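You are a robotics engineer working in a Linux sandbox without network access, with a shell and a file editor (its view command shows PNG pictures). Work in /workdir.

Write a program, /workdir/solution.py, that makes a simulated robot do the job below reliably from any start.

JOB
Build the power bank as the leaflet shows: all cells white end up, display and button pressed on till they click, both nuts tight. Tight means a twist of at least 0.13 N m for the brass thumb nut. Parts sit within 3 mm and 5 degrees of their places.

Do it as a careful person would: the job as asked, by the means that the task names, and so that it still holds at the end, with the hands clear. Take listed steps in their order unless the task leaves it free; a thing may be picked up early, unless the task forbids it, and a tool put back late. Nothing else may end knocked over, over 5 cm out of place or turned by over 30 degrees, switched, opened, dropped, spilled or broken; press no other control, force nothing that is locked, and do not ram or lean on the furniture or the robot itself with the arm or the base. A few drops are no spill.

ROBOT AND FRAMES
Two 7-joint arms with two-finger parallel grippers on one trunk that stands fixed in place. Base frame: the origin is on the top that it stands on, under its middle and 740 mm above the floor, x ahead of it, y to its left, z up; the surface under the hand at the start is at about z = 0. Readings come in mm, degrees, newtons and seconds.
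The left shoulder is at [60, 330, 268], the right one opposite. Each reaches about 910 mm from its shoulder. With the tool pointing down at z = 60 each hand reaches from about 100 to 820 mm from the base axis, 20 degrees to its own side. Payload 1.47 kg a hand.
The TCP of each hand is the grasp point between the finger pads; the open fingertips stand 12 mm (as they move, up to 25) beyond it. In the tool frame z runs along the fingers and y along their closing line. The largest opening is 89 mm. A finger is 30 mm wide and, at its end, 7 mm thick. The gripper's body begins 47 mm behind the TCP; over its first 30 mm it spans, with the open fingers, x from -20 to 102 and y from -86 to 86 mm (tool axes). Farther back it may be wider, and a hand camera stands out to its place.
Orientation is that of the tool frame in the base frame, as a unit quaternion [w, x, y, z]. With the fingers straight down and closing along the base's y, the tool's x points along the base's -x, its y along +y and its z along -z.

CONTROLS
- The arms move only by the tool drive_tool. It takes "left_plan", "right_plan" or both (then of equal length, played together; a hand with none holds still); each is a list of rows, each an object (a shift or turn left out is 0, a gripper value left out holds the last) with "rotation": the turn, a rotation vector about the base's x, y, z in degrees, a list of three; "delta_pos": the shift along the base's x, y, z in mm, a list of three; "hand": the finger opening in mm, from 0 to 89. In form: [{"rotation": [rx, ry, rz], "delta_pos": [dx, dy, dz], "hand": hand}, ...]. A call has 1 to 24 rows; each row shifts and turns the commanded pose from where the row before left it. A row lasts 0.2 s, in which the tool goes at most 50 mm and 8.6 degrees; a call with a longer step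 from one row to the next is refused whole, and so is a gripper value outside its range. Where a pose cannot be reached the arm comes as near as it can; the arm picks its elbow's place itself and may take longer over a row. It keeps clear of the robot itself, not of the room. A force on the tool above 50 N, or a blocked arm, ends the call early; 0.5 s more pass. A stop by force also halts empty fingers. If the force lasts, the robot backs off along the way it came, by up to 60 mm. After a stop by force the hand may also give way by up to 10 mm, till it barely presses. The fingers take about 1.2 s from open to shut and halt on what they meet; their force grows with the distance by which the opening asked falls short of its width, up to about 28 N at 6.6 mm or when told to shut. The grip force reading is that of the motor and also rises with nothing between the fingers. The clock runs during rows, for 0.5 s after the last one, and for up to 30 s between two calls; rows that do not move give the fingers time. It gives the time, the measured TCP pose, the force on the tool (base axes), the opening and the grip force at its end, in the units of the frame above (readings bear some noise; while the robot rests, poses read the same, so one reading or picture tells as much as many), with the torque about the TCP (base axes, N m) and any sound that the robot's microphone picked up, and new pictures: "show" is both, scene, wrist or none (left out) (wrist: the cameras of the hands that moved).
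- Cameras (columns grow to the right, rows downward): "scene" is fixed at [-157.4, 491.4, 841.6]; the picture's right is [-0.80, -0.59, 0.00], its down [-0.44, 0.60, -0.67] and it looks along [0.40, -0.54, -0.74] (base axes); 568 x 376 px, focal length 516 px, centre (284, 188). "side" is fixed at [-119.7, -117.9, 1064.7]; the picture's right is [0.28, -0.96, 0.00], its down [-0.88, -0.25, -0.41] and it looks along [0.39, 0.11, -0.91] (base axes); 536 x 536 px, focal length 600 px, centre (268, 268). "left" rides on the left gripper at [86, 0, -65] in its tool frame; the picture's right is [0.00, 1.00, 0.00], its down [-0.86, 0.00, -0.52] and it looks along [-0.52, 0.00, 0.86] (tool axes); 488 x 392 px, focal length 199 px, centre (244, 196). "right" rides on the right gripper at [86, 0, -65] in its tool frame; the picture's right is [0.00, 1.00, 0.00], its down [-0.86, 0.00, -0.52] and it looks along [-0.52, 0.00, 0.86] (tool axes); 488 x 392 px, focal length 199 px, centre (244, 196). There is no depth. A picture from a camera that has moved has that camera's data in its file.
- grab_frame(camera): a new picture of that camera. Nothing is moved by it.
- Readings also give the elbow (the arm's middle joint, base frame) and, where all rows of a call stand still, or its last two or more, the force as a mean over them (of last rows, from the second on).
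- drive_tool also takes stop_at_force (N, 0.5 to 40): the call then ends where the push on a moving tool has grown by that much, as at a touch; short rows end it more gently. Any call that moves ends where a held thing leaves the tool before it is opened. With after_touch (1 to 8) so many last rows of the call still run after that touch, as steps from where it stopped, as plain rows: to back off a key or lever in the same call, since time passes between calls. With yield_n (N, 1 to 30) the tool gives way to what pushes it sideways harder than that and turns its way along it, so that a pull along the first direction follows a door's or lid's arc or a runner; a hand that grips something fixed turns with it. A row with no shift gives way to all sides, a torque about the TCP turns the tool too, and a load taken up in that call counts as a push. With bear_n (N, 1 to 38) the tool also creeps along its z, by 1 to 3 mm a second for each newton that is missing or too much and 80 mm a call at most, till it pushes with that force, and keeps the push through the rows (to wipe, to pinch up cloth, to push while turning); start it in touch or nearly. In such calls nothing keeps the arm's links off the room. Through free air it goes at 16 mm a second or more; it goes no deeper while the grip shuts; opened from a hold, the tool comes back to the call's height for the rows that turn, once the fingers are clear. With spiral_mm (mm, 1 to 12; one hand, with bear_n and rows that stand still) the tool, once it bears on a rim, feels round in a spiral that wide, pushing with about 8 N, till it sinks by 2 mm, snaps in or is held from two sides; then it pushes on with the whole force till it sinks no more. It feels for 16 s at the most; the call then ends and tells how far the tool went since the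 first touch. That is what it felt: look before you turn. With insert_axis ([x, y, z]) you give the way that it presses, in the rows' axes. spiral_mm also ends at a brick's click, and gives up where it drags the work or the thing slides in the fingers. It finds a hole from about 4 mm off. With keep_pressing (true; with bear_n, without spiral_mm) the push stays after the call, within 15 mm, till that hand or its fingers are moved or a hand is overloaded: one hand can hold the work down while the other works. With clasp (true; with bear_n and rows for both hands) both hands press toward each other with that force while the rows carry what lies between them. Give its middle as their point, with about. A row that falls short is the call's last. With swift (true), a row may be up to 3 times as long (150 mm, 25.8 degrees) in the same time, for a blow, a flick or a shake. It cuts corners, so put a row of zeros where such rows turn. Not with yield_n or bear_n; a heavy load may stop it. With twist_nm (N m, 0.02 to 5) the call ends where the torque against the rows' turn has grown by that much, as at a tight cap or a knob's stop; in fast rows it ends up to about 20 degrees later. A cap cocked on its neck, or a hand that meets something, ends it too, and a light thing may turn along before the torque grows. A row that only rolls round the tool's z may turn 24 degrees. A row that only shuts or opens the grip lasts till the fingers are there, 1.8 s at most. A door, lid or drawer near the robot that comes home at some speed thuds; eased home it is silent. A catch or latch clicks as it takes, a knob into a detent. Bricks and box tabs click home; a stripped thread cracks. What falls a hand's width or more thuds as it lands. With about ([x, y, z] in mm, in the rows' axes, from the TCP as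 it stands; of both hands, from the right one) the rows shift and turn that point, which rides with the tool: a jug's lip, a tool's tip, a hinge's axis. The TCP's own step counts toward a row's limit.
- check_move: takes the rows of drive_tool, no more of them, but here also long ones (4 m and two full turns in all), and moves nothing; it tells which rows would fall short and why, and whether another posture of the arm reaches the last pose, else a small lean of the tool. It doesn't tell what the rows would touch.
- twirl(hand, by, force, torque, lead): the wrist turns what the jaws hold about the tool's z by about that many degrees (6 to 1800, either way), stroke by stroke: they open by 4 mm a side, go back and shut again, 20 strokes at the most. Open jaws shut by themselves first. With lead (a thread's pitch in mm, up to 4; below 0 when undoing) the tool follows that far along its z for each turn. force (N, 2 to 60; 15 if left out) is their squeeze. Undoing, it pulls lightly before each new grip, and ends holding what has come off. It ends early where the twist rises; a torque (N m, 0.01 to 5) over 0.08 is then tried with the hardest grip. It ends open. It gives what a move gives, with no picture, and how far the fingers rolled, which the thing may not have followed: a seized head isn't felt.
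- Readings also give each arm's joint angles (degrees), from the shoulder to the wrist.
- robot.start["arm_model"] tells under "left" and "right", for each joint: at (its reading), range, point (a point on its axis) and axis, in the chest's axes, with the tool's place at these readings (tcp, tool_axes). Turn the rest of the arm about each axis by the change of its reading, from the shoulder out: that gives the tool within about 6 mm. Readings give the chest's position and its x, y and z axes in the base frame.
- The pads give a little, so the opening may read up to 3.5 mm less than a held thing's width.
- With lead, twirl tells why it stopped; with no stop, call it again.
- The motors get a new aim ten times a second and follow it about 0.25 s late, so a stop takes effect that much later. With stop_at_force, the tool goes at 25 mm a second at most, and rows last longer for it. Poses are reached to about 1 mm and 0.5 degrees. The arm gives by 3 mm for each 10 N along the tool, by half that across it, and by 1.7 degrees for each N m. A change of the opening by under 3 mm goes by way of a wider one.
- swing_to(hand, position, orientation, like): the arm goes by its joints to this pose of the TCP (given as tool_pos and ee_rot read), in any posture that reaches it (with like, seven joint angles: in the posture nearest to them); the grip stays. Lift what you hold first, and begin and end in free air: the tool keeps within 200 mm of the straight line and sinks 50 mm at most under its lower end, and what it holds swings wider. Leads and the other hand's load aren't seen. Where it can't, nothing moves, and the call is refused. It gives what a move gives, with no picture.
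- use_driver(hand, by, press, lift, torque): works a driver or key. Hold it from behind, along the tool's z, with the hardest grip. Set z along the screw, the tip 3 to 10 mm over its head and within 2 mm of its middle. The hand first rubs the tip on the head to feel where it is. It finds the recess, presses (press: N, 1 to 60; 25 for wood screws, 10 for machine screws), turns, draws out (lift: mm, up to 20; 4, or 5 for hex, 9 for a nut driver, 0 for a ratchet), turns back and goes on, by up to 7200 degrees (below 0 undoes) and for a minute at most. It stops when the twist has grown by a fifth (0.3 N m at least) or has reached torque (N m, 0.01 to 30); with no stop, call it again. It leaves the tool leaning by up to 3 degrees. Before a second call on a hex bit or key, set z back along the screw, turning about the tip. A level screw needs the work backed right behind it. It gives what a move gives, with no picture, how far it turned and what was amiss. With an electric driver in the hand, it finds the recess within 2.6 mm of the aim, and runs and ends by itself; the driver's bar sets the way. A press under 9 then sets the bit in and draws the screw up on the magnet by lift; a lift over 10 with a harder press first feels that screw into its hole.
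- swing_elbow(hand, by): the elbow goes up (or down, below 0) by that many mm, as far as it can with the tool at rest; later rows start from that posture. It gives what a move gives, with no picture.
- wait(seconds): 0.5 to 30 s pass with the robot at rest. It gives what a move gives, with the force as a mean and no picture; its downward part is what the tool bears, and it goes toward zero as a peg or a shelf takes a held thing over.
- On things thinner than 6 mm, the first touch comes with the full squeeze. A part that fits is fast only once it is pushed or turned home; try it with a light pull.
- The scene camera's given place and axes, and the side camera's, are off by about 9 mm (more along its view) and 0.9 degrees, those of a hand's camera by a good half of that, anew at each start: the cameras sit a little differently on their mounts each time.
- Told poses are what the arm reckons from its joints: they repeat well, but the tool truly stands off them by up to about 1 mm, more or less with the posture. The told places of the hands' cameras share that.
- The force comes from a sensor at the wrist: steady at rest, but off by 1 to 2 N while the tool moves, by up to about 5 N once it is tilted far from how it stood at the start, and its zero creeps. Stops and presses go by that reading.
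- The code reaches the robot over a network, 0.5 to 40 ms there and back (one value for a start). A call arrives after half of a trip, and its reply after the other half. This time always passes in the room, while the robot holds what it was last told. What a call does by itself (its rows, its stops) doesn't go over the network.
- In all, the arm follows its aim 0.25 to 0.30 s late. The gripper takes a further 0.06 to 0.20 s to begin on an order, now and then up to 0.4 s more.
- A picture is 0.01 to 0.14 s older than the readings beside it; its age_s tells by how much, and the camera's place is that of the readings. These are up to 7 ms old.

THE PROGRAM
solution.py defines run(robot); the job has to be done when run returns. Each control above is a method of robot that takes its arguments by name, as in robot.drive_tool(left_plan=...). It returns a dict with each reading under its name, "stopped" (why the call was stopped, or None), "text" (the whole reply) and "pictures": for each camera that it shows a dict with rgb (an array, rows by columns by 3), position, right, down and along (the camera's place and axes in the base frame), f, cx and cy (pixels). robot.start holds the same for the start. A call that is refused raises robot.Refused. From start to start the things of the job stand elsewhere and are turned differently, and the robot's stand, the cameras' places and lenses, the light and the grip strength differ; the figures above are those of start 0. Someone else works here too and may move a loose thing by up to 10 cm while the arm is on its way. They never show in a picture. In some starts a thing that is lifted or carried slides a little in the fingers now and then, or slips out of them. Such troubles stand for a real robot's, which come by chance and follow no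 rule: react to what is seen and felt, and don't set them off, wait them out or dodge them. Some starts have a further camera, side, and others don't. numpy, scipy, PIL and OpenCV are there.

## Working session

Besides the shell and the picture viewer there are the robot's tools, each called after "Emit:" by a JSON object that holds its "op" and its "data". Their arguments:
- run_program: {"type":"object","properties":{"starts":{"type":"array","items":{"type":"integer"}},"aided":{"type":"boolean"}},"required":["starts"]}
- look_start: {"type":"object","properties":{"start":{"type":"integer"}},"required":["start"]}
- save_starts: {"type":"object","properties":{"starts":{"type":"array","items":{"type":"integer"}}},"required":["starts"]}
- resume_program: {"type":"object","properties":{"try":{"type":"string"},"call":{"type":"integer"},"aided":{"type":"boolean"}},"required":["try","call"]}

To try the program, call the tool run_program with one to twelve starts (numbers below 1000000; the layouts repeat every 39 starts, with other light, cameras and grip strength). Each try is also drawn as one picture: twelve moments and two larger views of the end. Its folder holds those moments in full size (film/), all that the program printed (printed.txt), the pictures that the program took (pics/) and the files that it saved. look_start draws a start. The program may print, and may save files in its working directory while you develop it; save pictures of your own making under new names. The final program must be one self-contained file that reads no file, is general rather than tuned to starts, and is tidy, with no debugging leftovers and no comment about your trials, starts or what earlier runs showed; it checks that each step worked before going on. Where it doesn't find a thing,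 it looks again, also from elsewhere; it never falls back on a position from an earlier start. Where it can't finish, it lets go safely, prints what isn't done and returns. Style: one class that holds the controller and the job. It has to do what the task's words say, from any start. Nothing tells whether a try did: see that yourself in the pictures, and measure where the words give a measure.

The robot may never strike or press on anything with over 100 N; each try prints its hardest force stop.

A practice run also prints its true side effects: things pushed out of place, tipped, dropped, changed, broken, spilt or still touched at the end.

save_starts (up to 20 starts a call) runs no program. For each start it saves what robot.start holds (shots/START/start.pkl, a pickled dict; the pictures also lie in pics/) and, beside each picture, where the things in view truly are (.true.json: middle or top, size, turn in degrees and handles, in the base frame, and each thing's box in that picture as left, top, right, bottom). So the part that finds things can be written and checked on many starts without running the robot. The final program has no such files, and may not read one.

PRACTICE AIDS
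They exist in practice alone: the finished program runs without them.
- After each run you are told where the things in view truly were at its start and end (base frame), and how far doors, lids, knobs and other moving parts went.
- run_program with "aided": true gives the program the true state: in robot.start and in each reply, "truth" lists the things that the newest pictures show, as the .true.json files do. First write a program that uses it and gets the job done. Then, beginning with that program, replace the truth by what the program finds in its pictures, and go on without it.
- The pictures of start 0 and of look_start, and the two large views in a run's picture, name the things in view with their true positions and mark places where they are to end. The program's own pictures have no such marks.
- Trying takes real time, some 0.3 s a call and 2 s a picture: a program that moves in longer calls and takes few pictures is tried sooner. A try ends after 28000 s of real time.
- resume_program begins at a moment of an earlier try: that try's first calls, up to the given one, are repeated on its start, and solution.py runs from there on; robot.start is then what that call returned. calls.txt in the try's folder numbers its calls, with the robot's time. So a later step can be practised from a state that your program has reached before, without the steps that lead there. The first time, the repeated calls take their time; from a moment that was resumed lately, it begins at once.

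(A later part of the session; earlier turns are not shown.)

```bash
cd /workdir; cat src/50*.py src/60*.py
```

```text
# ----------------------------------------------------------------------------------------------
# The controller and the job
# ----------------------------------------------------------------------------------------------

CLEAR_HEIGHT = 125.0  # Above this the hand passes over everything that stands on the table.
NUT_TORQUE = 0.17
NUT_PITCH = 0.7
ATTEMPTS = 10
EASY_COST = 8.0
SEARCH_OFFSETS = ((0, 0), (0, 0), (2, 0), (-2, 0), (0, 1.5), (0, -1.5))
RISES = np.array([6, 14, 25, 40, 60, 85, 120])
ASIDE = ((-45, 45, 0), (-45, -45, 0), (-45, 0, 0), (0, 50, 0), (0, -50, 0))
PARKED = np.array([150, 14, 10, 8, 0, 40, 0.0])
VIA_RANGE = np.array([(-165, -40, -95, 40, -165, -80, -165), (165, 35, 95, 170, 165, 150, 165)])
CLUTTER = prism(4000, 4000, -100, CLEAR_HEIGHT - 10)


class PowerBankBuilder:
    """Steps that go wrong raise RuntimeError; the step is then taken up again from what is seen."""

    def __init__(self, robot):
        self.robot = robot
        self.readings = dict(robot.start)
        chest = np.array(robot.start["chest position"])
        self.arms = {hand: arm_from(robot.start["arm_model"][hand], chest) for hand in HANDS}
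        self.aims = {hand: self.tool(hand) for hand in HANDS}
        self.parked = {hand: arm_state(self.arms[hand], PARKED)[1][0] for hand in HANDS}
        self.loads = {hand: None for hand in HANDS}
        self.mounts = {hand: mount_by_fingers(robot.start["pictures"][hand]) for hand in HANDS}
        self.random = np.random.default_rng(0)
        self.room = []
        self.things = []
        self.overview = []
        self.built = []
        self.vacated = []
        self.heard = ""

    # ------------------------------------------------------------------ readings and plain moves

    def call(self, control, **arguments):
        reply = getattr(self.robot, control)(**arguments)
        self.readings.update({key: value for key, value in reply.items() if key.startswith(HANDS)})
        self.heard += str(reply.get("heard", ""))
        return reply

    def tool(self, hand):
        w, x, y, z = self.readings[hand + "_ee_rot"]
        pose = shift(*self.readings[hand + "_tool_pos"])
        pose[:3, :3] = Rotation.from_quat([x, y, z, w]).as_matrix()
        return pose

    def joints(self, hand):
        return np.array(self.readings[hand + "_joint angles"], float)

    def width(self, hand):
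        return self.readings[hand + "_gripper_width"]

    def force(self, hand):
        return np.array(self.readings[hand + "_ft_force"])

    def drive(self, hand, poses, opening=None, **options):
        """Takes the commanded pose through the given ones; returns why it stopped early, if it did."""
        for first in range(0, len(poses), 24):
            line, rows = [self.aims[hand]] + poses[first:first + 24], []
            for start, end in zip(line, line[1:]):
                delta, rotation = step_between(start, end)
                rows.append({"delta_pos": delta.tolist(), "rotation": rotation.tolist()})
            if opening is not None:
                rows[0]["hand"] = float(opening)
            stopped = self.call("drive_tool", **{hand + "_plan": rows}, **options)["stopped"]
            self.aims[hand] = line[-1]
            if stopped:
                self.aims[hand] = self.tool(hand)
                if "row's line" in stopped:
                    dense = [p for a, b in zip(line, line[1:]) for p in [a] + poses_between(a, b, 0.1, 1)]
                    self.aims[hand] = min(dense, key=lambda pose: distance(pose, self.tool(hand)))
                return stopped
        return None

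    def move(self, hand, target, opening=None, mm=45.0):
        """A straight move through free air."""
        stopped = self.drive(hand, poses_between(self.aims[hand], target, mm, 8), opening)
        if stopped:
            raise RuntimeError(stopped)
        if distance(self.tool(hand), target) > 4:
            raise RuntimeError("the hand fell short of its aim")

    def settle(self, hand, target, point):
        """The arm stops up to a millimetre off. Comes down anew until a point of the tool is where it belongs."""
        aim = target
        for attempt in range(6):
            away = shift(*self.random.uniform((-1, -1, 5), (1, 1, 11))) @ aim
            stopped = self.drive(hand, poses_between(self.aims[hand], away, 15, 4) + [away, aim, aim, aim])
            if stopped:
                raise RuntimeError(stopped)
            miss = (apply(target, [point]) - apply(self.tool(hand), [point]))[0] * (1, 1, 0)
            trace("miss", miss[:2])
            if np.linalg.norm(miss) < 0.3 + 0.06 * attempt:
                return
            aim = shift(*(0.3 * miss)) @ aim

    def feel(self, hand, delta, force, mm):
        """Shifts the hand in rows of so many mm until the push on it has grown by the force; tells if it did."""
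        target = shift(*delta) @ self.aims[hand]
        stopped = self.drive(hand, poses_between(self.aims[hand], target, mm, 8), stop_at_force=force)
        if stopped and "as much as was asked" not in stopped:
            raise RuntimeError(stopped)
        return bool(stopped)

    def ease_down(self, hand, force):
        """Presses down for a second while the hand gives way sideways, so that chamfers centre what it holds."""
        stopped = self.drive(hand, [self.aims[hand]] * 5, bear_n=force, yield_n=1)
        self.aims[hand] = self.tool(hand)
        if stopped:
            raise RuntimeError(stopped)

    def can_move(self, hand, *targets):
        """Asks the robot whether it can take the hand through these poses on straight lines."""
        rows = []
        for start, end in zip((self.aims[hand],) + targets, targets):
            delta, rotation = step_between(start, end)
            rows += [{"delta_pos": (delta / 6).tolist(), "rotation": (rotation / 6).tolist()}] * 6
        return "fall short" not in self.call("check_move", **{hand + "_plan": rows})["text"]

    def creep(self, hand, target):
        """A slow straight move among the things, which ends at any touch."""
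        if self.drive(hand, poses_between(self.aims[hand], target, 5, 4), stop_at_force=4):
            raise RuntimeError("the hand met something on its way")

    def set_opening(self, hand, opening):
        self.drive(hand, [self.aims[hand]], opening)

    def swing(self, hand, posture, target=None):
        target = arm_state(self.arms[hand], posture)[0][0] if target is None else target
        x, y, z, w = Rotation.from_matrix(target[:3, :3]).as_quat().tolist()
        stopped = self.call("swing_to", hand=hand, position=target[:3, 3].tolist(), orientation=[w, x, y, z],
                            like=posture.tolist())["stopped"]
        self.aims[hand] = self.tool(hand) if stopped else target
        if stopped:
            raise RuntimeError(stopped)

    # ------------------------------------------------------------------ keeping clear

    def shape(self, hand):
        return hand_shape(self.width(hand), self.loads[hand])

    def foot(self, hand):
        return placed(shift(*self.arms[hand].foot), ARM_FOOT)

    def posts(self):
        return CAMERA_POST + self.foot("left") + self.foot("right")

    def arm_gaps(self, hand, postures, shape):
        """For each posture, how much more than the least safe gap arm and hand have to the room and the robot."""
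        other = HANDS[hand == "left"]
        tools, centres = arm_state(self.arms[hand], postures)

        def links(chosen):
            return centres[:, chosen], ARM_RADII[chosen]

        feet = np.concatenate([FOOT_HULL[:, :3] + arm.foot for arm in self.arms.values()]), np.tile(FOOT_HULL[:, 3], 2)
        hull = apply(tools, shape.hull[:, :3]), shape.hull[:, 3]
        bulk = apply(tools, shape.bulk[:, :3]), shape.bulk[:, 3]
        wrist = links(ARM_BALLS[:, 3] > 780)
        parked = self.parked[other][ARM_LINKS > 1], ARM_RADII[ARM_LINKS > 1]
        return np.minimum.reduce([
            np.where(gap_to([CLUTTER], centres, ARM_RADII) > 0, gap_to(self.room, centres, ARM_RADII, 60.0) - 10, -1),
            gap_to(CAMERA_POST, centres, ARM_RADII),
            gap_to(self.foot(other), centres, ARM_RADII, 60.0) - 22,
            gap_between(centres, ARM_RADII, self.parked[other], ARM_RADII) - 22,
            gap_between(*wrist, *feet) - 5,
            gap_between(*wrist, *links((ARM_LINKS == 2) | (ARM_LINKS == 3))) - 5,
            gap_between(*hull, *feet) - 2,
            gap_between(*hull, *links((ARM_LINKS == 2) | (ARM_LINKS == 3))) - 5,
            gap_between(*hull, *parked) - 5,
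            gap_between(*bulk, *links((ARM_LINKS < 6) & (ARM_BALLS[:, 3] < 800))) - 12])

    def travel_gaps(self, hand, postures, shape):
        """For each posture the smallest gap of arm and hand on a way above the things on the table."""
        other = HANDS[hand == "left"]
        tools, centres = arm_state(self.arms[hand], postures)
        hand_centres = apply(tools, shape.centres)
        solids = self.room + self.posts() + [CLUTTER]
        gap = np.minimum(self.arm_gaps(hand, postures, shape), gap_to(solids, hand_centres, shape.radii))
        other_tool, other_centres = arm_state(self.arms[other], self.joints(other))
        other_centres = np.concatenate([other_centres[0], apply(other_tool[0], [(0, 0, -40), (20, 0, -100)])])
        other_radii = np.r_[ARM_RADII, 95, 100]
        coarse = (shape.radii > 5) | (np.arange(len(shape.radii)) % 4 == 0)
        return np.minimum(gap, gap_between(np.concatenate([centres, hand_centres[:, coarse]], 1),
                                           np.r_[ARM_RADII, shape.radii[coarse]], other_centres, other_radii))

    def route(self, hand, goal, direct):
        """Postures that lead to the goal by clear, straight joint moves, or None."""
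        arm, start, shape = self.arms[hand], self.joints(hand), self.shape(hand)
        ends = np.array([start, goal])
        end_gaps = self.travel_gaps(hand, ends, shape)
        if end_gaps[1] < 0:
            return None

        def clear(a, b):
            line = joint_line(a, b)
            away = np.abs(line[:, None] - ends)[..., :6].max(-1)
            needed = np.minimum(12.0, (np.minimum(end_gaps, 12) - 2 + 0.25 * np.maximum(away - 6, 0)).min(1))
            places = arm_state(arm, line)[0][:, :3, 3]
            chord = np.linspace(places[0], places[-1], len(places))
            return (np.linalg.norm(places - chord, axis=1).max() < 170
                    and places[:, 2].min() > min(places[0, 2], places[-1, 2]) - 40
                    and (self.travel_gaps(hand, line, shape) >= needed).all())

        if direct and clear(start, goal):
            return [goal]
        trees = [[[start]], [[goal]]]
        for attempt in range(400):
            sample = start + (goal - start) * self.random.uniform(size=7)
            sample += self.random.normal(size=7) * (12 + attempt / 6) * np.array([1, 1, 1, 1, 0.5, 1, 0])
            sample[[1, 3]] -= self.random.uniform(0, 20), self.random.uniform(0, 30)
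            sample = np.clip(sample, *VIA_RANGE)
            if sample[5] < -10 and abs(sample[4]) < 90 or self.travel_gaps(hand, sample, shape)[0] < 12:
                continue
            joined = []
            for tree in trees:
                nearest = sorted(tree, key=lambda path: np.abs(path[-1] - sample).sum() + 100 * len(path))[:2]
                path = next((path for path in nearest if clear(path[-1], sample)), None)
                if path:
                    tree.append(path + [sample])
                    joined.append(path)
            if len(joined) == 2:
                way, short = joined[0] + [sample] + joined[1][::-1], [0]
                while short[-1] < len(way) - 1:
                    short.append(next(k for k in range(len(way) - 1 - (short == [0]), short[-1], -1)
                                      if k == short[-1] + 1 or clear(way[short[-1]], way[k])))
                return [way[k] for k in short[1:]]
        return None

    def is_parked(self, hand):
        return np.abs(PARKED - self.joints(hand))[:6].max() < 20

    def park(self, hand):
        """Stands the arm upright, out of the other one's way."""
        if not self.is_parked(hand):
            self.follow_route(hand, np.r_[PARKED[:6], self.joints(hand)[6].clip(-150, 150)])

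    def follow_route(self, hand, posture, target=None):
        """Swings along a route, and plans anew where the robot refuses a move or takes another posture than asked."""
        direct, last_moves = True, 0
        for _ in range(14):
            way = self.route(hand, posture, direct)
            if way is None or last_moves > 4:
                break
            try:
                for via in way[:-1]:
                    self.swing(hand, via)
                    if np.abs(self.joints(hand) - via).max() > 15:
                        break
                else:
                    last_moves += 1
                    return self.swing(hand, posture, target)
            except self.robot.Refused:
                direct = False
        raise RuntimeError("no clear way for the %s arm" % hand)

    def travel(self, hand, posture, target, opening=None):
        """Brings the hand to a pose above the things on the table, in the given posture."""
        self.park(HANDS[hand == "left"])
        if opening is not None and abs(opening - self.width(hand)) > 1.5:
            self.set_opening(hand, opening)
        self.follow_route(hand, posture, target)

    def best_posture(self, hand, poses, shape, near=None):
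        """The cost and the posture of the arm at the first pose from which it best follows them all."""
        arm = self.arms[hand]
        near = self.joints(hand) if near is None else near
        resting = near[3] < 20
        near = np.r_[30, 0, 0, 100, 0, 90, near[6]] if resting else near
        if any(np.linalg.norm(apply(pose, [(0, 0, -250)]) - arm.points[1]) > 740 for pose in poses):
            return np.inf, None
        postures = current = postures_for(arm, poses[0], near)
        if not len(postures):
            return np.inf, None
        gap, room = self.arm_gaps(hand, current, shape) - 5, joint_room(arm, current)
        for pose in [p for a, b in zip(poses, poses[1:]) for p in poses_between(a, b, 55, 15)]:
            if gap.max() < 2:
                return np.inf, None
            current, reached = solve_joints(arm, pose, current, 3)
            gap = np.minimum(gap, np.where(reached, self.arm_gaps(hand, current, shape), -1))
            room = np.minimum(room, joint_room(arm, current))
        stretch = np.maximum(0, 55 - np.minimum(postures[:, 3], current[:, 3]))
        cost = (np.abs(postures - near).max(1) / 60 + np.abs(postures[:, [2, 4]]).sum(1) / 90
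                + np.maximum(0, 25 - gap) / 5 + np.maximum(0, 20 - room) / 4 + stretch / 8
                + 4 * (np.abs(postures[:, 4]) > 75) + resting)
        cost[(gap < 2) | (room < 3)] = np.inf
        return cost.min(), postures[cost.argmin()]

    # ------------------------------------------------------------------ seeing

    def view(self, hand, picture):
        axes = np.array([picture["right"], picture["down"], picture["along"]]).T
        tool, load = self.tool(hand), self.loads[hand]
        tool[:3, :3] = Rotation.from_matrix(axes @ NOMINAL_MOUNT[:3, :3].T).as_matrix()
        fingers = placed(tool, gripper_blinds(self.width(hand)))
        held = placed(tool @ load.in_hand, load.kind.solids) if load else []
        view = view_of(picture, tool @ self.mounts[hand], fingers + held + self.posts())
        view.hand, view.tool, view.fingers, view.colours = hand, tool, fingers, colours_of(view)
        return view

    def look(self, hand):
        self.call("wait", seconds=0.5)
        return self.view(hand, self.call("grab_frame", camera=hand)["pictures"][hand])

    def look_from(self, hand, offsets):
        """A view from the first of these offsets, along the tool's level axes, that the arm can get to."""
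        arm, home, shape = self.arms[hand], self.aims[hand], self.shape(hand)
        for offset in offsets:
            tool = shift(*(level(home)[:3, :3] @ offset)) @ home
            posture, reached = solve_joints(arm, tool, self.joints(hand), 6)
            if (reached[0] and joint_room(arm, posture)[0] > 4 and self.travel_gaps(hand, posture, shape)[0] > 5
                    and self.can_move(hand, tool)):
                self.move(hand, tool)
                break
        return self.look(hand)

    def table_area(self, centre=None, reach=0.0):
        """The part of the table that things can be on; with a centre, as much of it as lies within reach of that."""
        area = np.array([-60, self.room[0].pose[1, 3] + 100, self.room[1].pose[0, 3] - 100, 440])
        if centre is None:
            return area
        x, y = np.clip(centre[:2, 3], area[:2], area[2:])
        return np.clip([x - reach, y - reach, x + reach, y + reach], np.tile(area[:2], 2), np.tile(area[2:], 2))

    def look_round(self, area, thoroughness):
        """Takes pictures from above till each patch of the area is seen that well; gives them."""
        patches = grid(np.arange(area[0] + 30, min(area[2], 640), 25), np.arange(area[1] + 30, area[3] - 30, 25), [10])
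        patches = patches[gap_to(self.room + self.posts(), patches[:, None] + (0, 0, 50), np.zeros(1)) > 20]
        shape, blank = hand_shape(89), SimpleNamespace(**vars(self.overview[0]))

        def worth(camera):
            blank.pose = camera
            pixels, inside = project(blank, patches)
            inside &= (pixels[:, 1] < 225) & ~hidden(camera[:3, 3], patches, self.posts() + self.room[2:])
            return inside * np.minimum(sharpness(camera, patches), 0.6)

        table = self.table_area()
        stations = [shift(x, y, 225) @ turn(z=yaw) @ DOWN for x, y, yaw in self.random.uniform(
            (max(80, area[0] - 60), max(table[1] + 90, area[1] - 60), 0),
            (min(560, area[2] + 120), min(table[3] - 60, area[3] + 60), 360), (400, 3))]
        stations = [tool for tool in stations
                    if gap_to(self.room + self.posts(), apply(tool, shape.centres), shape.radii) > 20]
        if not stations:
            return []
        worths = np.array([worth(tool @ NOMINAL_MOUNT) for tool in stations])
        needed, views = np.full(len(patches), thoroughness), []
        for hand in [hand for hand in HANDS if self.loads[hand]] or sorted(HANDS, key=self.is_parked):
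            own = patches[:, 1] > (-np.inf if hand == "right" else -150 if self.is_parked("right") else 60)
            untried = np.ones(len(stations), bool)
            for _ in range(4 if hand == "left" else 10):
                gains = np.minimum(worths, needed * own).sum(1) * untried
                for k in np.argsort(-gains)[:40]:
                    untried[k] = False
                    cost, posture = self.best_posture(hand, [stations[k]], shape)
                    if cost < 6:
                        break
                if gains[k] < 5 or cost >= 6:
                    break
                try:
                    self.travel(hand, posture, stations[k], None if self.loads[hand] else 89)
                except RuntimeError:
                    continue
                views.append(self.look(hand))
                needed = np.maximum(0, needed - worths[k])
        return views

    def missing(self, kind):
        held = [load for load in self.loads.values() if load]
        return kind.count - sum(thing.kind is kind for thing in self.things + self.built + held)

    def forget(self, thing):
        self.things = [other for other in self.things if other is not thing]

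    def take_stock(self, views, kinds, area):
        """Adds to the known things those of the kinds that are still missing and that the views show."""
        found = [thing for kind in kinds if self.missing(kind) for thing in find(kind, views, area) if is_sure(thing)]
        for thing in sorted(found, key=lambda thing: -thing.support):
            if self.missing(thing.kind) and not any(overlap(thing, other) for other in self.things + self.built[:1]):
                trace("found", thing)
                self.things.append(thing)

    def survey(self):
        """Finds the room and the parts, and with them where exactly the cameras sit on the hands."""
        self.overview = [self.view(hand, self.robot.start["pictures"][hand]) for hand in HANDS]
        self.room = room_from(self.overview)
        for attempt in range(3):
            self.overview += self.look_round(self.table_area(), 0.55)
            for _ in range(2):
                self.take_stock(self.overview, PARTS + (RACK, TRAY), self.table_area())
                adjust_mounts(self.mounts, self.overview,
                              [thing for thing in self.things if not thing.kind.leans and thing.kind in PARTS])
            self.room = room_from(self.overview)
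            trace("survey", len(self.overview), [kind.name for kind in PARTS + (RACK, TRAY) if self.missing(kind)])
            if not any(self.missing(kind) for kind in PARTS):
                break
        for thing in self.things:
            near = best_views(self.overview, thing.pose[:3, 3] + (0, 0, thing.kind.height), 4)
            thing.pose = fit_lying(thing.kind, thing.pose, near, 1.5)[0]

    def search(self, kind, centre=None):
        """Looks for a part that is missing: round where it was last, or else all over the table."""
        area = self.table_area(centre, 160)
        trace("search", kind.name, area)
        self.take_stock(self.look_round(area, 0.9), [kind], area)

    def watch(self, view):
        """Looks anew for the parts near the hand that the view does not show in their places."""
        moved = []
        for thing in self.things:
            blinds = self.others(thing)
            if (thing.kind in PARTS and np.linalg.norm((thing.pose - view.tool)[:2, 3]) < 200
                    and share_seen(thing, view, blinds) > 0.4
                    and fit_lying(thing.kind, thing.pose, [view], 1.5, blinds)[1] < 0.32):
                moved.append(thing)
        if moved:
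            self.rise(view.hand)
            for thing in moved:
                self.forget(thing)
            for thing in moved:
                self.search(thing.kind, thing.pose)
            raise RuntimeError("the %s is not where it was" % moved[0].kind.name)

    def refit(self, thing, views, off):
        """Corrects a loose thing's pose from new views."""
        pose, support, amount = fit_lying(thing.kind, thing.pose, views, off, self.others(thing))
        trace("refit", thing, pose, support, amount)
        if support > 0.36 and amount > 12:
            thing.pose = pose
        self.watch(views[-1])

    def refit_load(self, hand, view, doubt=0.25):
        """Corrects how the part sits in the fingers. It has slid in them if that fits the view better by doubt."""
        load, view = self.loads[hand], SimpleNamespace(**{**vars(view), "blinds": view.fingers})
        yaw = 0.5 if load.kind.turns else 0.01
        firm, slid = (fit(load.kind.edges, view.tool @ load.gripped, [view], spread)
                      for spread in ((0.8, 0.3, 0.4, 0.4, 0.8, yaw), (4, 0.3, 4, 0.5, 6, yaw)))
        pose, support, amount = slid if slid[1] > firm[1] + doubt else firm
        trace("load", load, inverse(view.tool) @ pose, support, amount)
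        if slid[1] > firm[1] + 0.1:
            trace("SLID" if pose is slid[0] else "slid?", firm[1], slid[1], _d(view.tool @ load.gripped, slid[0]))
        load.in_hand = inverse(view.tool) @ pose

    def move_assembly(self, pose):
        for part in self.built:
            part.pose = level(pose, 0) @ part.seat

    def fit_assembly(self, parts, views, off):
        """Fits these of the built parts to the views; gives the base's pose and how well they bear it out."""
        edges = np.concatenate([placed_edges(part.seat, part.kind.edges) for part in parts])
        pose, support, amount = fit(edges, self.built[0].pose, views, (off, off, 0.4, 0.01, 0.01, 0.7 * off),
                                    self.others(None))
        trace("assembly", self.built[0], pose, support, amount)
        return level(pose), support if amount > 30 else None

    def sight_assembly(self, views):
        """Corrects the assembly's pose from new views, and looks for it if the newest one does not show it there."""
        home = self.built[0].pose
        self.move_assembly(self.fit_assembly(self.built, views, 2)[0])
        support = self.fit_assembly(self.built, views[-1:], 0.5)[1]
        if support is None or support > 0.28:
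            return self.watch(views[-1])
        self.rise(views[-1].hand)
        area = self.table_area(home, 180)
        views = self.look_round(area, 1.3)
        outline = SimpleNamespace(**{**vars(BASE), "colour": SOLID_COLOURS})
        best = 0.3, home
        for start in [home] + [pose for pose, _ in colour_matches(outline, views, area, 6)] if views else []:
            self.move_assembly(start @ turn(z=180 * (start[:3, 0] @ home[:3, 0] < 0)))
            self.move_assembly(self.fit_assembly(self.built, views, 4)[0])
            pose, support = self.fit_assembly(self.built, views, 1.5)
            best = max(best, (support or 0, pose), key=lambda entry: entry[0])
        self.move_assembly(best[1])
        raise RuntimeError("the power bank is not where it was")

    def is_seated(self, kind, seat, view):
        """Whether the view shows a part of the kind in that seat."""
        self.move_assembly(self.fit_assembly(self.built, [view], 1.5)[0])
        blinds = self.solids(part for part in self.built if part.seat is not seat)
        pose, support, amount = fit(kind.edges, self.built[0].pose @ seat, [view], (1, 1, 2, 0.5, 0.5, 0.5), blinds)
        trace("seated", SimpleNamespace(kind=kind, pose=self.built[0].pose @ seat), pose, support, amount)
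        return support > 0.4
```

```bash
cd /workdir; sed -n 1,270p src/70*.py
```

```text
    # ------------------------------------------------------------------ choosing how to hold a part

    def solids(self, things):
        return [solid for thing in things for solid in placed(thing.pose, thing.kind.solids)]

    def others(self, but):
        return self.solids(thing for thing in self.things + self.built if thing is not but)

    def obstacles(self, but=None):
        return self.others(but) + self.room + self.posts()

    def column_gaps(self, tool, opening, obstacles, stops=(0,), upright=np.inf):
        """The gripper's gap to the obstacles on its way down, for each of some heights above a pose."""
        shape = hand_shape(opening)
        way = np.array([lifted(tool, rise, upright) for rise in np.r_[stops, max(stops) + RISES]])
        gaps = gap_to(obstacles, apply(way, shape.centres), shape.radii, 12.0)
        gaps = np.minimum(gaps, (apply(way, shape.bulk[:, :3])[..., 2] - shape.bulk[:, 3]).min(1) - 3)
        return np.minimum.accumulate(gaps[::-1])[::-1][:len(stops)]

    def best_approach(self, hand, options, shape, near):
        """Of options for coming down, the cheapest that the arm can follow, with the arm's posture at its top."""
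        best = np.inf, None, None
        for option in sorted(options, key=lambda option: option.cost):
            if option.cost + 0.8 < best[0]:
                cost, posture = self.best_posture(hand, option.way, shape, near)
                best = min(best, (option.cost + cost, option, posture), key=lambda entry: entry[0])
        return best

    def pick_options(self, thing, grip):
        kind, obstacles, options = thing.kind, self.obstacles(thing), []
        load = load_balls(kind, inverse(grip))
        for turned in ways_round(kind):
            tool = thing.pose @ turned @ grip
            way = [above(tool, kind.tips, kind.upright), lifted(tool, kind.upright), tool]
            if self.column_gaps(tool, kind.hold + 5, self.solids([thing]), upright=kind.upright)[0] < 0:
                continue
            if tilt_of(tool) > 15 and gap_to(obstacles, apply(np.array(poses_between(way[1], way[0], 15, 9)),
                                                              load[:, :3]), load[:, 3]).min() < 2:
                continue
            gaps = {play: self.column_gaps(tool, kind.hold + play, obstacles, upright=kind.upright)[0] for play in (9, 5)}
            costs = [(1.5 * (play == 5) + 0.06 * max(0, 12 - gap) ** 2, play) for play, gap in gaps.items() if gap > 0.8]
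            tried = sum(distance(tool, pose) < 5 and tool[:3, 0] @ pose[:3, 0] > 0.9 for pose in thing.failed)
            if costs:
                options.append(SimpleNamespace(cost=min(costs)[0] + 8 * tried, way=way, turned=turned,
                                               opening=kind.hold + min(costs)[1]))
        return options

    def place_options(self, kind, in_hand, goals, but=None):
        obstacles, options, drops = self.obstacles(but), [], np.arange(kind.drop + 1)
        for goal in [goal @ turned for goal in goals for turned in ways_round(kind)]:
            gaps = self.column_gaps(goal @ inverse(in_hand), kind.hold + 5, obstacles, drops)
            costs = 0.05 * np.maximum(0, 8 - gaps) ** 2 + 5 * np.maximum(0, 1.5 - gaps)
            drop = np.argmin(costs + 0.6 * drops)
            tool = shift(z=drop) @ goal @ inverse(in_hand)
            if gaps[drop] > -0.5:
                options.append(SimpleNamespace(cost=costs[drop] + 0.1 * drop, way=[above(tool, kind.tips), tool],
                                               goal=goal, drop=drop))
        return options

    def plan(self, thing, spots=None):
        """The best hand and grip with which to take the thing to a free seat, or else to one of the spots."""
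        best, kind = SimpleNamespace(cost=np.inf), thing.kind
        goals = self.free_seats(kind) if spots is None else spots
        for extra, grip in grips_on(kind, spots is not None):
            if extra + 2 > best.cost:
                break
            picks = self.pick_options(thing, grip)
            places = self.place_options(kind, inverse(grip), goals, thing) if picks else []
            for hand in HANDS if places else []:
                cost, pick, posture = self.best_approach(hand, picks, hand_shape(kind.hold + 9), self.joints(hand))
                if extra + cost < best.cost:
                    held = SimpleNamespace(kind=kind, in_hand=inverse(grip))
                    rest, place, _ = self.best_approach(hand, places, hand_shape(kind.hold + 5, held), posture)
                    if extra + cost + rest < best.cost:
                        best = SimpleNamespace(cost=extra + cost + rest, thing=thing, hand=hand, grip=grip, spots=spots,
                                               posture=posture, turned=pick.turned, opening=pick.opening, goal=place.goal)
        return best

    def free_seats(self, kind):
        return [self.built[0].pose @ seat for seat in kind.seats
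                if not any(part.kind is kind and distance(part.seat, seat) < 1 for part in self.built)]

    def strain(self, points):
        """For each hand, how awkward it is to work at the points: close to its foot, far off, or by the camera post."""
        spans = np.array([np.linalg.norm((points - self.arms[hand].foot)[..., :2], axis=-1) for hand in HANDS])
        return (np.maximum(0, 290 - spans) / 15 + np.maximum(0, spans - 630) ** 2 / 1000
                + np.maximum(0, 170 - np.linalg.norm(points[..., :2], axis=-1)) / 20)

    def free_spots(self, kind, cost):
        """Some poses on bare table at which a part has room; cost rates the places of its ends, lower being better."""
        points = map_points((60, -720, 560, 360))
        bare = colour_shares(self.overview, points, [BLUE])[0] > 0.6
        for solid in self.vacated:
            bare |= depth_outside(solid, points + (0, 0, 1)) < 10
        for solid in self.obstacles():
            bare &= depth_outside(solid, points + (0, 0, 1)) > 0
        room = cv2.distanceTransform(np.pad(bare, 1).astype(np.uint8), cv2.DIST_L2, 5)[1:-1, 1:-1] * MAP_STEP
        yaws = np.arange(0, 180, 15 if kind.turns else 180)
        poses = np.array([shift(x, y) for x, y in grid(np.arange(120, 501, 10), np.arange(-660, 301, 10))])
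        poses = (poses[:, None] @ np.array([turn(z=yaw) for yaw in yaws])).reshape(-1, 4, 4)
        ends = apply(poses, grid(np.linspace(-1, 1, 3) * (kind.length - kind.width) / 2, [0], [0]))
        rows, columns = ((ends - points[0, 0])[..., :2] / MAP_STEP).astype(int).transpose(2, 0, 1)
        gaps = room[rows, columns].min(1) - kind.width / 2
        costs = np.where(gaps > 14, cost(ends) + np.maximum(0, 45 - gaps) / 12, np.inf)
        spots = []
        while len(spots) < 4 and costs.min() < np.inf:
            spots.append(poses[costs.argmin()])
            costs[np.linalg.norm(poses[:, :3, 3] - spots[-1][:3, 3], axis=1) < 35] = np.inf
        return spots

    def handy_spots(self, kind):
        """Free spots that both hands get to."""
        return self.free_spots(kind, lambda ends: self.strain(ends).max(-1).sum(0))

    def choose(self, kind):
        """The plan for the next thing to pick up: a part to fit, or one that first has to go to a handier spot."""
        things = sorted((thing for thing in self.things if thing.kind is kind),
                        key=lambda thing: distance(thing.pose, self.built[0].pose) + 300 * len(thing.failed))
        plans = []
        for thing in things:
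            plans.append(self.plan(thing))
            if plans[-1].cost < EASY_COST:
                return plans[-1]
        for thing in things[:2]:
            def apart(other, thing=thing):
                return min(distance(other.pose, thing.pose) - thing.kind.length / 2,
                           distance(other.pose, self.built[0].pose) - BASE.length / 2) - other.kind.length / 2

            near = sorted((other for other in self.things if other.kind in PARTS and other is not thing), key=apart)
            for other in [thing] + [other for other in near[:3] if apart(other) < 80]:
                detour = self.plan(other, self.handy_spots(other.kind))
                if detour.cost + 2 < min(plan.cost for plan in plans):
                    home, other.pose = other.pose, detour.goal
                    rest = self.plan(thing).cost
                    if rest == np.inf and other is not thing:
                        rest = self.plan(thing, self.handy_spots(kind)).cost + EASY_COST
                    other.pose, detour.cost = home, detour.cost + rest
                    plans.append(detour)
        return min(plans, key=lambda plan: plan.cost)

    def choose_for_base(self):
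        """A plan to move the base if the arms that get to the parts can hardly work on it where it is, or None."""
        base = next(thing for thing in self.things if thing.kind is BASE)
        fetching = self.strain(np.array([(250, 0, 0)] + [thing.pose[:3, 3] for thing in self.things
                                                         if thing.kind in PARTS[1:]]))
        fetching -= fetching.min(0)

        def cost(ends):
            working = self.strain(ends).max(-1)
            return (fetching[:, None] + working[..., None]).min(0).max(-1)

        def cost_at(pose):
            return cost(apply(pose, [(-31, 0, 0), (31, 0, 0)])[None])[0]

        trace("base", cost_at(base.pose))
        if cost_at(base.pose) > 3.5 and len(base.failed) < 3:
            for spot in self.free_spots(BASE, cost):
                plan = self.plan(base, [spot])
                if plan.cost < np.inf and cost_at(spot) < cost_at(base.pose) - 1.5:
                    return plan
        return None

    # ------------------------------------------------------------------ picking up and putting down

    def pick(self, plan):
        thing, hand, kind = plan.thing, plan.hand, plan.thing.kind
        clear = max(kind.height - kind.tips + 12, 25)

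        def grip(height):
            return lifted(thing.pose @ plan.turned @ plan.grip, height, kind.upright)

        def feel_down(height, force, mm):
            return self.feel(hand, (grip(height) - self.aims[hand])[:3, 3], force, mm)

        thing.failed.append(grip(0))
        self.travel(hand, plan.posture, above(grip(0), kind.tips, kind.upright), plan.opening)
        views = [self.look(hand)]
        self.refit(thing, views, 3)
        self.move(hand, above(grip(0), kind.tips, kind.upright))
        if not self.can_move(hand, grip(kind.upright), grip(0)):
            raise RuntimeError("the arm cannot get down to the %s that way" % kind.name)
        self.creep(hand, grip(clear))
        self.refit(thing, views + [self.look(hand)], 1.5)
        self.move(hand, grip(clear))
        if not any(feel_down(height, 3, 3) for height in sorted({kind.upright, 3}, reverse=True)):
            feel_down(-4 if kind is PLATE and thing.pose[2, 3] < 3 else 0, 2, 1)
        short = (self.tool(hand) - grip(0))[2, 3]
        if short > 2.5 or np.linalg.norm((self.tool(hand) - grip(0))[:2, 3]) > 4:
            raise RuntimeError("something is in the way of the fingers")
        self.set_opening(hand, kind.hold - 2)
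        self.set_opening(hand, 0)
        trace("grip", short, self.width(hand), self.force(hand))
        if not -4.5 < self.width(hand) - kind.hold < 2:
            self.set_opening(hand, plan.opening)
            raise RuntimeError("the grip on the %s failed" % kind.name)
        self.forget(thing)
        self.vacated += [] if kind.leans or kind is CELL else self.solids([thing])
        self.take_hold(hand, kind, thing.pose @ plan.turned, plan.spots)
        way = [lifted(self.aims[hand], height, kind.upright) for height in (3, 10, 20, 35)]
        stopped = self.drive(hand, way + poses_between(way[-1], above(self.aims[hand], kind.tips, kind.upright), 25, 8))
        if stopped:
            raise RuntimeError(stopped)

    def take_hold(self, hand, kind, pose, spots=None):
        """Notes that the fingers have shut on a part; with spots, it is bound for one of them and not for its seat."""
        in_hand = inverse(self.tool(hand)) @ pose
        in_hand = shift(y=-in_hand[1, 3]) @ in_hand
        self.loads[hand] = SimpleNamespace(kind=kind, in_hand=in_hand, gripped=in_hand, spots=spots)

    def rise(self, hand):
        load = self.loads[hand]
        clear = above(self.aims[hand], load.kind.tips if load else 0)
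        if distance(clear, self.aims[hand]) > 2:
            self.move(hand, clear, mm=25)

    def back_out(self, hand):
        """Rises on a clear way that the arm can take: straight up, along the fingers, or leaning and turning."""
        load, start, shape = self.loads[hand], self.aims[hand], self.shape(hand)
        hanging = load.kind.tips if load else 0
        if distance(above(start, hanging), start) < 2:
            return
        inward = (self.arms[hand].foot - start[:3, 3]) * (1, 1, 0)
        targets = [above(start, hanging, 0)] * int(tilt_of(start) > 15) + [
            shift(*(lean * inward / np.linalg.norm(inward))) @ above(start, hanging) @ turn(z=yaw)
            for lean, yaw in grid((0, 25, -25, 50), (0, 25, -25, 50, -50))]

        def scrapes(target):
            way = np.array([start] + poses_between(start, target, 5, 5))
            gaps = gap_to(self.obstacles(), apply(way, shape.centres), shape.radii)
            return gaps.min() < min(gaps[0], 2) - 1

        for target in sorted(targets, key=lambda target: target is not targets[0] and scrapes(target)):
            if self.can_move(hand, target):
                return self.move(hand, target, mm=15)
        raise RuntimeError("the %s hand cannot rise" % hand)

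    def carry(self, hand, goals):
        """Brings the held part over the handiest of the goals; gives that and how far above it to let go."""
        load, shape = self.loads[hand], self.shape(hand)
        options = self.place_options(load.kind, load.in_hand, goals)
        _, option, posture = self.best_approach(hand, options, shape, self.joints(hand))
        if option is None:
            load.spots = self.handy_spots(load.kind) + self.free_spots(load.kind, lambda ends: self.strain(ends)[
                HANDS.index(hand)].max(-1))
            raise RuntimeError("the %s cannot be brought there as it is held" % load.kind.name)
        self.travel(hand, posture, option.way[0])
        return option.goal, option.drop

    def release(self, hand):
        self.set_opening(hand, self.loads[hand].kind.hold + 5)
        self.loads[hand] = None

    def put_down(self, hand):
        """Stands the held part on a free spot of the table."""
        load = self.loads[hand]
        goal, _ = self.carry(hand, load.spots or [])
        view = self.look(hand)
        self.watch(view)
        self.refit_load(hand, view, 0.15)
        self.creep(hand, shift(z=12) @ goal @ inverse(load.in_hand))
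        self.feel(hand, (0, 0, -20), 2, 1)
        self.things.append(SimpleNamespace(kind=load.kind, pose=goal, failed=[]))
        self.release(hand)
        self.rise(hand)
        self.refit(self.things[-1], [self.look(hand)], 3)

    # ------------------------------------------------------------------ fitting a part

    def held_height(self, hand, frame):
        """How high the underside of the held part is in the assembly."""
```

```bash
cd /workdir; sed -n 271,520p src/70*.py
```

```text
        return (inverse(frame) @ self.tool(hand) @ self.loads[hand].in_hand)[2, 3]

    def lower(self, hand, frame, height, mm):
        """Lowers the held part toward a height in the assembly till it bears on something; gives the height reached."""
        if self.held_height(hand, frame) > height + 0.5:
            self.feel(hand, (0, 0, height - self.held_height(hand, frame)), 2.5, mm)
        trace("lower", height, self.held_height(hand, frame), self.force(hand))
        return self.held_height(hand, frame)

    def work_down(self, hand, frame, height, enough, mm, forces):
        """Lowers the held part toward a height, and eases it on with each force in turn where it sticks too early."""
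        for force in forces:
            if self.lower(hand, frame, height, mm) < enough:
                return True
            self.ease_down(hand, force)
            trace("eased", self.held_height(hand, frame), self.force(hand))
        return self.held_height(hand, frame) < enough

    def insert(self, hand, frame, seat, drop):
        """Pushes the lined-up part home; tells whether it got there. A nut only comes to rest on its rod."""
        kind, home = self.loads[hand].kind, seat[2, 3]
        if kind in (BUTTON, DISPLAY):
            self.lower(hand, frame, home - 4, 0.7)
            for force in (4, 6, 9):
                if "snap" not in self.heard:
                    self.ease_down(hand, force)
                    trace("eased", self.held_height(hand, frame), self.force(hand))
            return "snap" in self.heard
        if kind is NUT:
            self.work_down(hand, frame, home, home, 0.7, [3])
            return home + 2 < self.held_height(hand, frame) < kind.entry - 0.5
        return (self.work_down(hand, frame, kind.entry - 5, kind.entry - 3.8, 0.7, (4, 6))
                and self.work_down(hand, frame, home + (drop or -3), home + kind.drop + 1.7, 2.5, (4, 6, 9)))

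    def install(self, hand):
        """Fits the held part to the assembly, lets go of it and checks that it sits."""
        load = self.loads[hand]
        kind, base = load.kind, self.built[0].pose
        goal, drop = self.carry(hand, self.free_seats(kind))
        seat = inverse(base) @ goal
        views = [self.look_from(hand, ASIDE)]
        self.refit_load(hand, views[0])
        self.sight_assembly(views)
        hover = shift(z=max(kind.entry + 12 - seat[2, 3], 25)) @ seat
        self.move(hand, above(self.built[0].pose @ hover @ inverse(load.in_hand), kind.tips))
        self.heard = ""
        for attempt, offset in enumerate(SEARCH_OFFSETS):
            self.creep(hand, self.built[0].pose @ hover @ inverse(load.in_hand))
            views.append(self.look(hand))
            self.refit_load(hand, views[-1], 0.05 if attempt == 1 else 0.25)
            self.sight_assembly(views)
            frame = self.fit_assembly([part for part in self.built if part.kind is kind.guide], views, 0.5)[0]
            lined_up = frame @ shift(z=kind.entry + 3.5 - seat[2, 3]) @ seat @ shift(*offset)
            self.settle(hand, lined_up @ inverse(load.in_hand), load.in_hand[:3, 3])
            if self.insert(hand, frame, seat, drop):
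                break
            self.move(hand, shift(z=hover[2, 3] - self.held_height(hand, frame)) @ self.aims[hand], mm=10)
            views = []
        else:
            load.spots = self.handy_spots(kind)
            raise RuntimeError("the %s does not go on" % kind.name)
        self.add_part(kind, seat)
        try:
            if kind is NUT:
                self.tighten(hand, frame)
        finally:
            self.release(hand)
        self.rise(hand)
        self.check_seat(hand)

    def add_part(self, kind, seat):
        """Notes a fitted part. The board may go on either way round; it then sets the way for all others."""
        self.built.append(SimpleNamespace(kind=kind, seat=seat, pose=self.built[0].pose @ seat, failed=[], tight=False))
        if kind is BOARD and seat[0, 0] < 0:
            for part in self.built[1:]:
                part.seat = turn(z=180) @ part.seat
            self.move_assembly(self.built[0].pose @ turn(z=180))

    def check_seat(self, hand):
        """Looks whether the last part has stayed in its seat. If it turns up on the table, it counts as loose again."""
        part = self.built[-1]
        if not (self.is_seated(part.kind, part.seat, self.look(hand))
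                or self.is_seated(part.kind, part.seat, self.look_from(hand, ASIDE))):
            self.built.pop()
            count = len(self.things)
            self.search(part.kind, part.pose)
            if len(self.things) == count:
                self.built.append(part)

    def twirl(self, hand, degrees):
        stopped = self.call("twirl", hand=hand, by=degrees, lead=np.copysign(NUT_PITCH, degrees),
                            torque=NUT_TORQUE)["stopped"]
        self.aims[hand] = self.tool(hand)
        return stopped

    def bears_twist(self, hand):
        """Measures whether the nut between the fingers bears more twist than is asked for."""
        self.set_opening(hand, 0)
        turns = [self.aims[hand] @ turn(z=angle) for angle in np.arange(0.5, 12.1, 0.5)]
        return "torque grew" in (self.drive(hand, turns, twist_nm=NUT_TORQUE - 0.02) or "")

    def tighten(self, hand, frame):
        """Runs the nut down its rod till it is tight on the lid. One that jams higher up is undone and started anew."""
        home = NUT.seats[0][2, 3]
        for _ in range(6):
            if self.twirl(hand, 1800) and self.bears_twist(hand):
                trace("tight", self.held_height(hand, frame))
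                if self.held_height(hand, frame) < home + 4:
                    return
                self.twirl(hand, -900)
                self.set_opening(hand, 0)
                self.ease_down(hand, 3)
            if self.held_height(hand, frame) < home - 3:
                break
        raise RuntimeError("the nut does not come tight")

    def check_nut(self, nut):
        """Takes hold of a nut on its rod once more, tries its twist, and tightens it if it gives."""
        options, shape = self.pick_options(nut, grips_on(NUT, False)[0][1]), hand_shape(NUT.hold + 9)
        (_, option, posture), hand = min(((self.best_approach(hand, options, shape, self.joints(hand)), hand)
                                          for hand in HANDS), key=lambda entry: entry[0][0])
        if option is None:
            raise RuntimeError("the nut is out of reach")
        grip = inverse(nut.pose) @ option.way[-1]
        nut.failed.append(option.way[-1])
        self.travel(hand, posture, option.way[0], option.opening)
        views = [self.look_from(hand, ASIDE), self.look_from(hand, [np.negative(ASIDE[0])])]
        self.sight_assembly(views)
        frame = self.built[0].pose
        pose = max((fit(NUT.edges, shift(z=z) @ nut.pose, views, (0.4, 0.4, 1.5, 0.01, 0.01, 0.01), self.others(nut))
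                    for z in (0, 3, 6)), key=lambda result: result[1])[0]
        trace("nut", pose[2, 3])
        self.move(hand, shift(z=25) @ pose @ grip)
        self.settle(hand, shift(z=12) @ pose @ grip, (0, 0, 0))
        self.feel(hand, (0, 0, -12), 3, 2)
        self.take_hold(hand, NUT, pose)
        try:
            if not (self.bears_twist(hand) and pose[2, 3] < nut.seat[2, 3] + 3):
                self.tighten(hand, frame)
            nut.tight = abs(self.width(hand) - NUT.hold) < 4
        finally:
            self.release(hand)
        self.rise(hand)

    # ------------------------------------------------------------------ the job

    def advance(self, kind):
        """Fits a part of the kind, or brings it or something in its way to a handier spot."""
        hand = next((hand for hand in HANDS if self.loads[hand]), None)
        if hand is None:
            if not any(thing.kind is kind for thing in self.things):
                self.search(kind)
            if not any(thing.kind is kind for thing in self.things):
                raise RuntimeError("no %s is found" % kind.name)
            plan = self.choose_for_base() if kind is BASE else self.choose(kind)
            if plan is None:
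                base = next(thing for thing in self.things if thing.kind is BASE)
                self.forget(base)
                self.built.append(SimpleNamespace(kind=BASE, seat=np.eye(4), pose=base.pose))
                return
            if plan.cost == np.inf:
                raise RuntimeError("no %s is within reach" % kind.name)
            trace("plan", plan.thing.kind.name, plan.hand, plan.cost, plan.opening, tilt_of(plan.grip),
                  plan.spots and plan.goal[:2, 3])
            hand = plan.hand
            self.pick(plan)
        if self.loads[hand].spots is None:
            self.install(hand)
        else:
            self.put_down(hand)

    def recover(self):
        """After a step went wrong: brings the hands up, and looks for what they have lost."""
        self.call("wait", seconds=1.5)
        for hand in HANDS:
            load, self.aims[hand] = self.loads[hand], self.tool(hand)
            lost = load and abs(self.width(hand) - load.kind.hold) > 5
            if lost:
                self.loads[hand] = None
            self.back_out(hand)
            if lost:
                self.find_lost(hand, load.kind)

    def find_lost(self, hand, kind):
        """A part that slipped out of the fingers lies on the table, or has fallen into a seat below them."""
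        tool = self.tool(hand)
        for goal in self.free_seats(kind) if self.built and kind not in (BASE, BUTTON, DISPLAY) else []:
            seat = inverse(self.built[0].pose) @ goal
            if np.linalg.norm((goal - tool)[:2, 3]) < 45 and self.is_seated(kind, seat, self.look(hand)):
                return self.add_part(kind, seat)
        return self.search(kind, tool)

    def persist(self, step, done):
        """Repeats a step till it is done, taking it up again after any trouble; tells whether it got done."""
        troubled = False
        for _ in range(ATTEMPTS):
            if done():
                return True
            try:
                if troubled:
                    self.recover()
                troubled = False
                if not done():
                    step()
            except (RuntimeError, self.robot.Refused) as trouble:
                print("Trouble: %s." % trouble)
                troubled = True
        return done()

    def count(self, kind):
        return sum(part.kind is kind for part in self.built)

    def fit_part(self, kind):
        before = self.count(kind)
        return self.persist(lambda: self.advance(kind), lambda: self.count(kind) > before)

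    def assemble(self):
        """Goes through the leaflet's steps; gives what is not done."""
        for step, kind in enumerate(PARTS):
            while self.count(kind) < kind.count:
                if not self.fit_part(kind):
                    return [kind.name for kind in PARTS[step:]]
        return ["tightening a nut" for nut in self.built[-NUT.count:]
                if not self.persist(lambda nut=nut: self.check_nut(nut), lambda nut=nut: nut.tight)]

    def clear_hands(self):
        """Puts down what the hands still hold, and stands the arms upright."""
        self.recover()
        for hand in HANDS:
            if self.loads[hand]:
                self.put_down(hand)
        for hand in HANDS:
            self.park(hand)

    def build(self):
        left_over = ["everything"]
        try:
            self.survey()
            left_over = self.assemble()
        finally:
            self.persist(self.clear_hands, lambda: all(self.is_parked(hand) and not self.loads[hand] for hand in HANDS))
            print("Not done: %s." % ", ".join(left_over) if left_over else "The power bank is built.")


def run(robot):
    PowerBankBuilder(robot).build()
```

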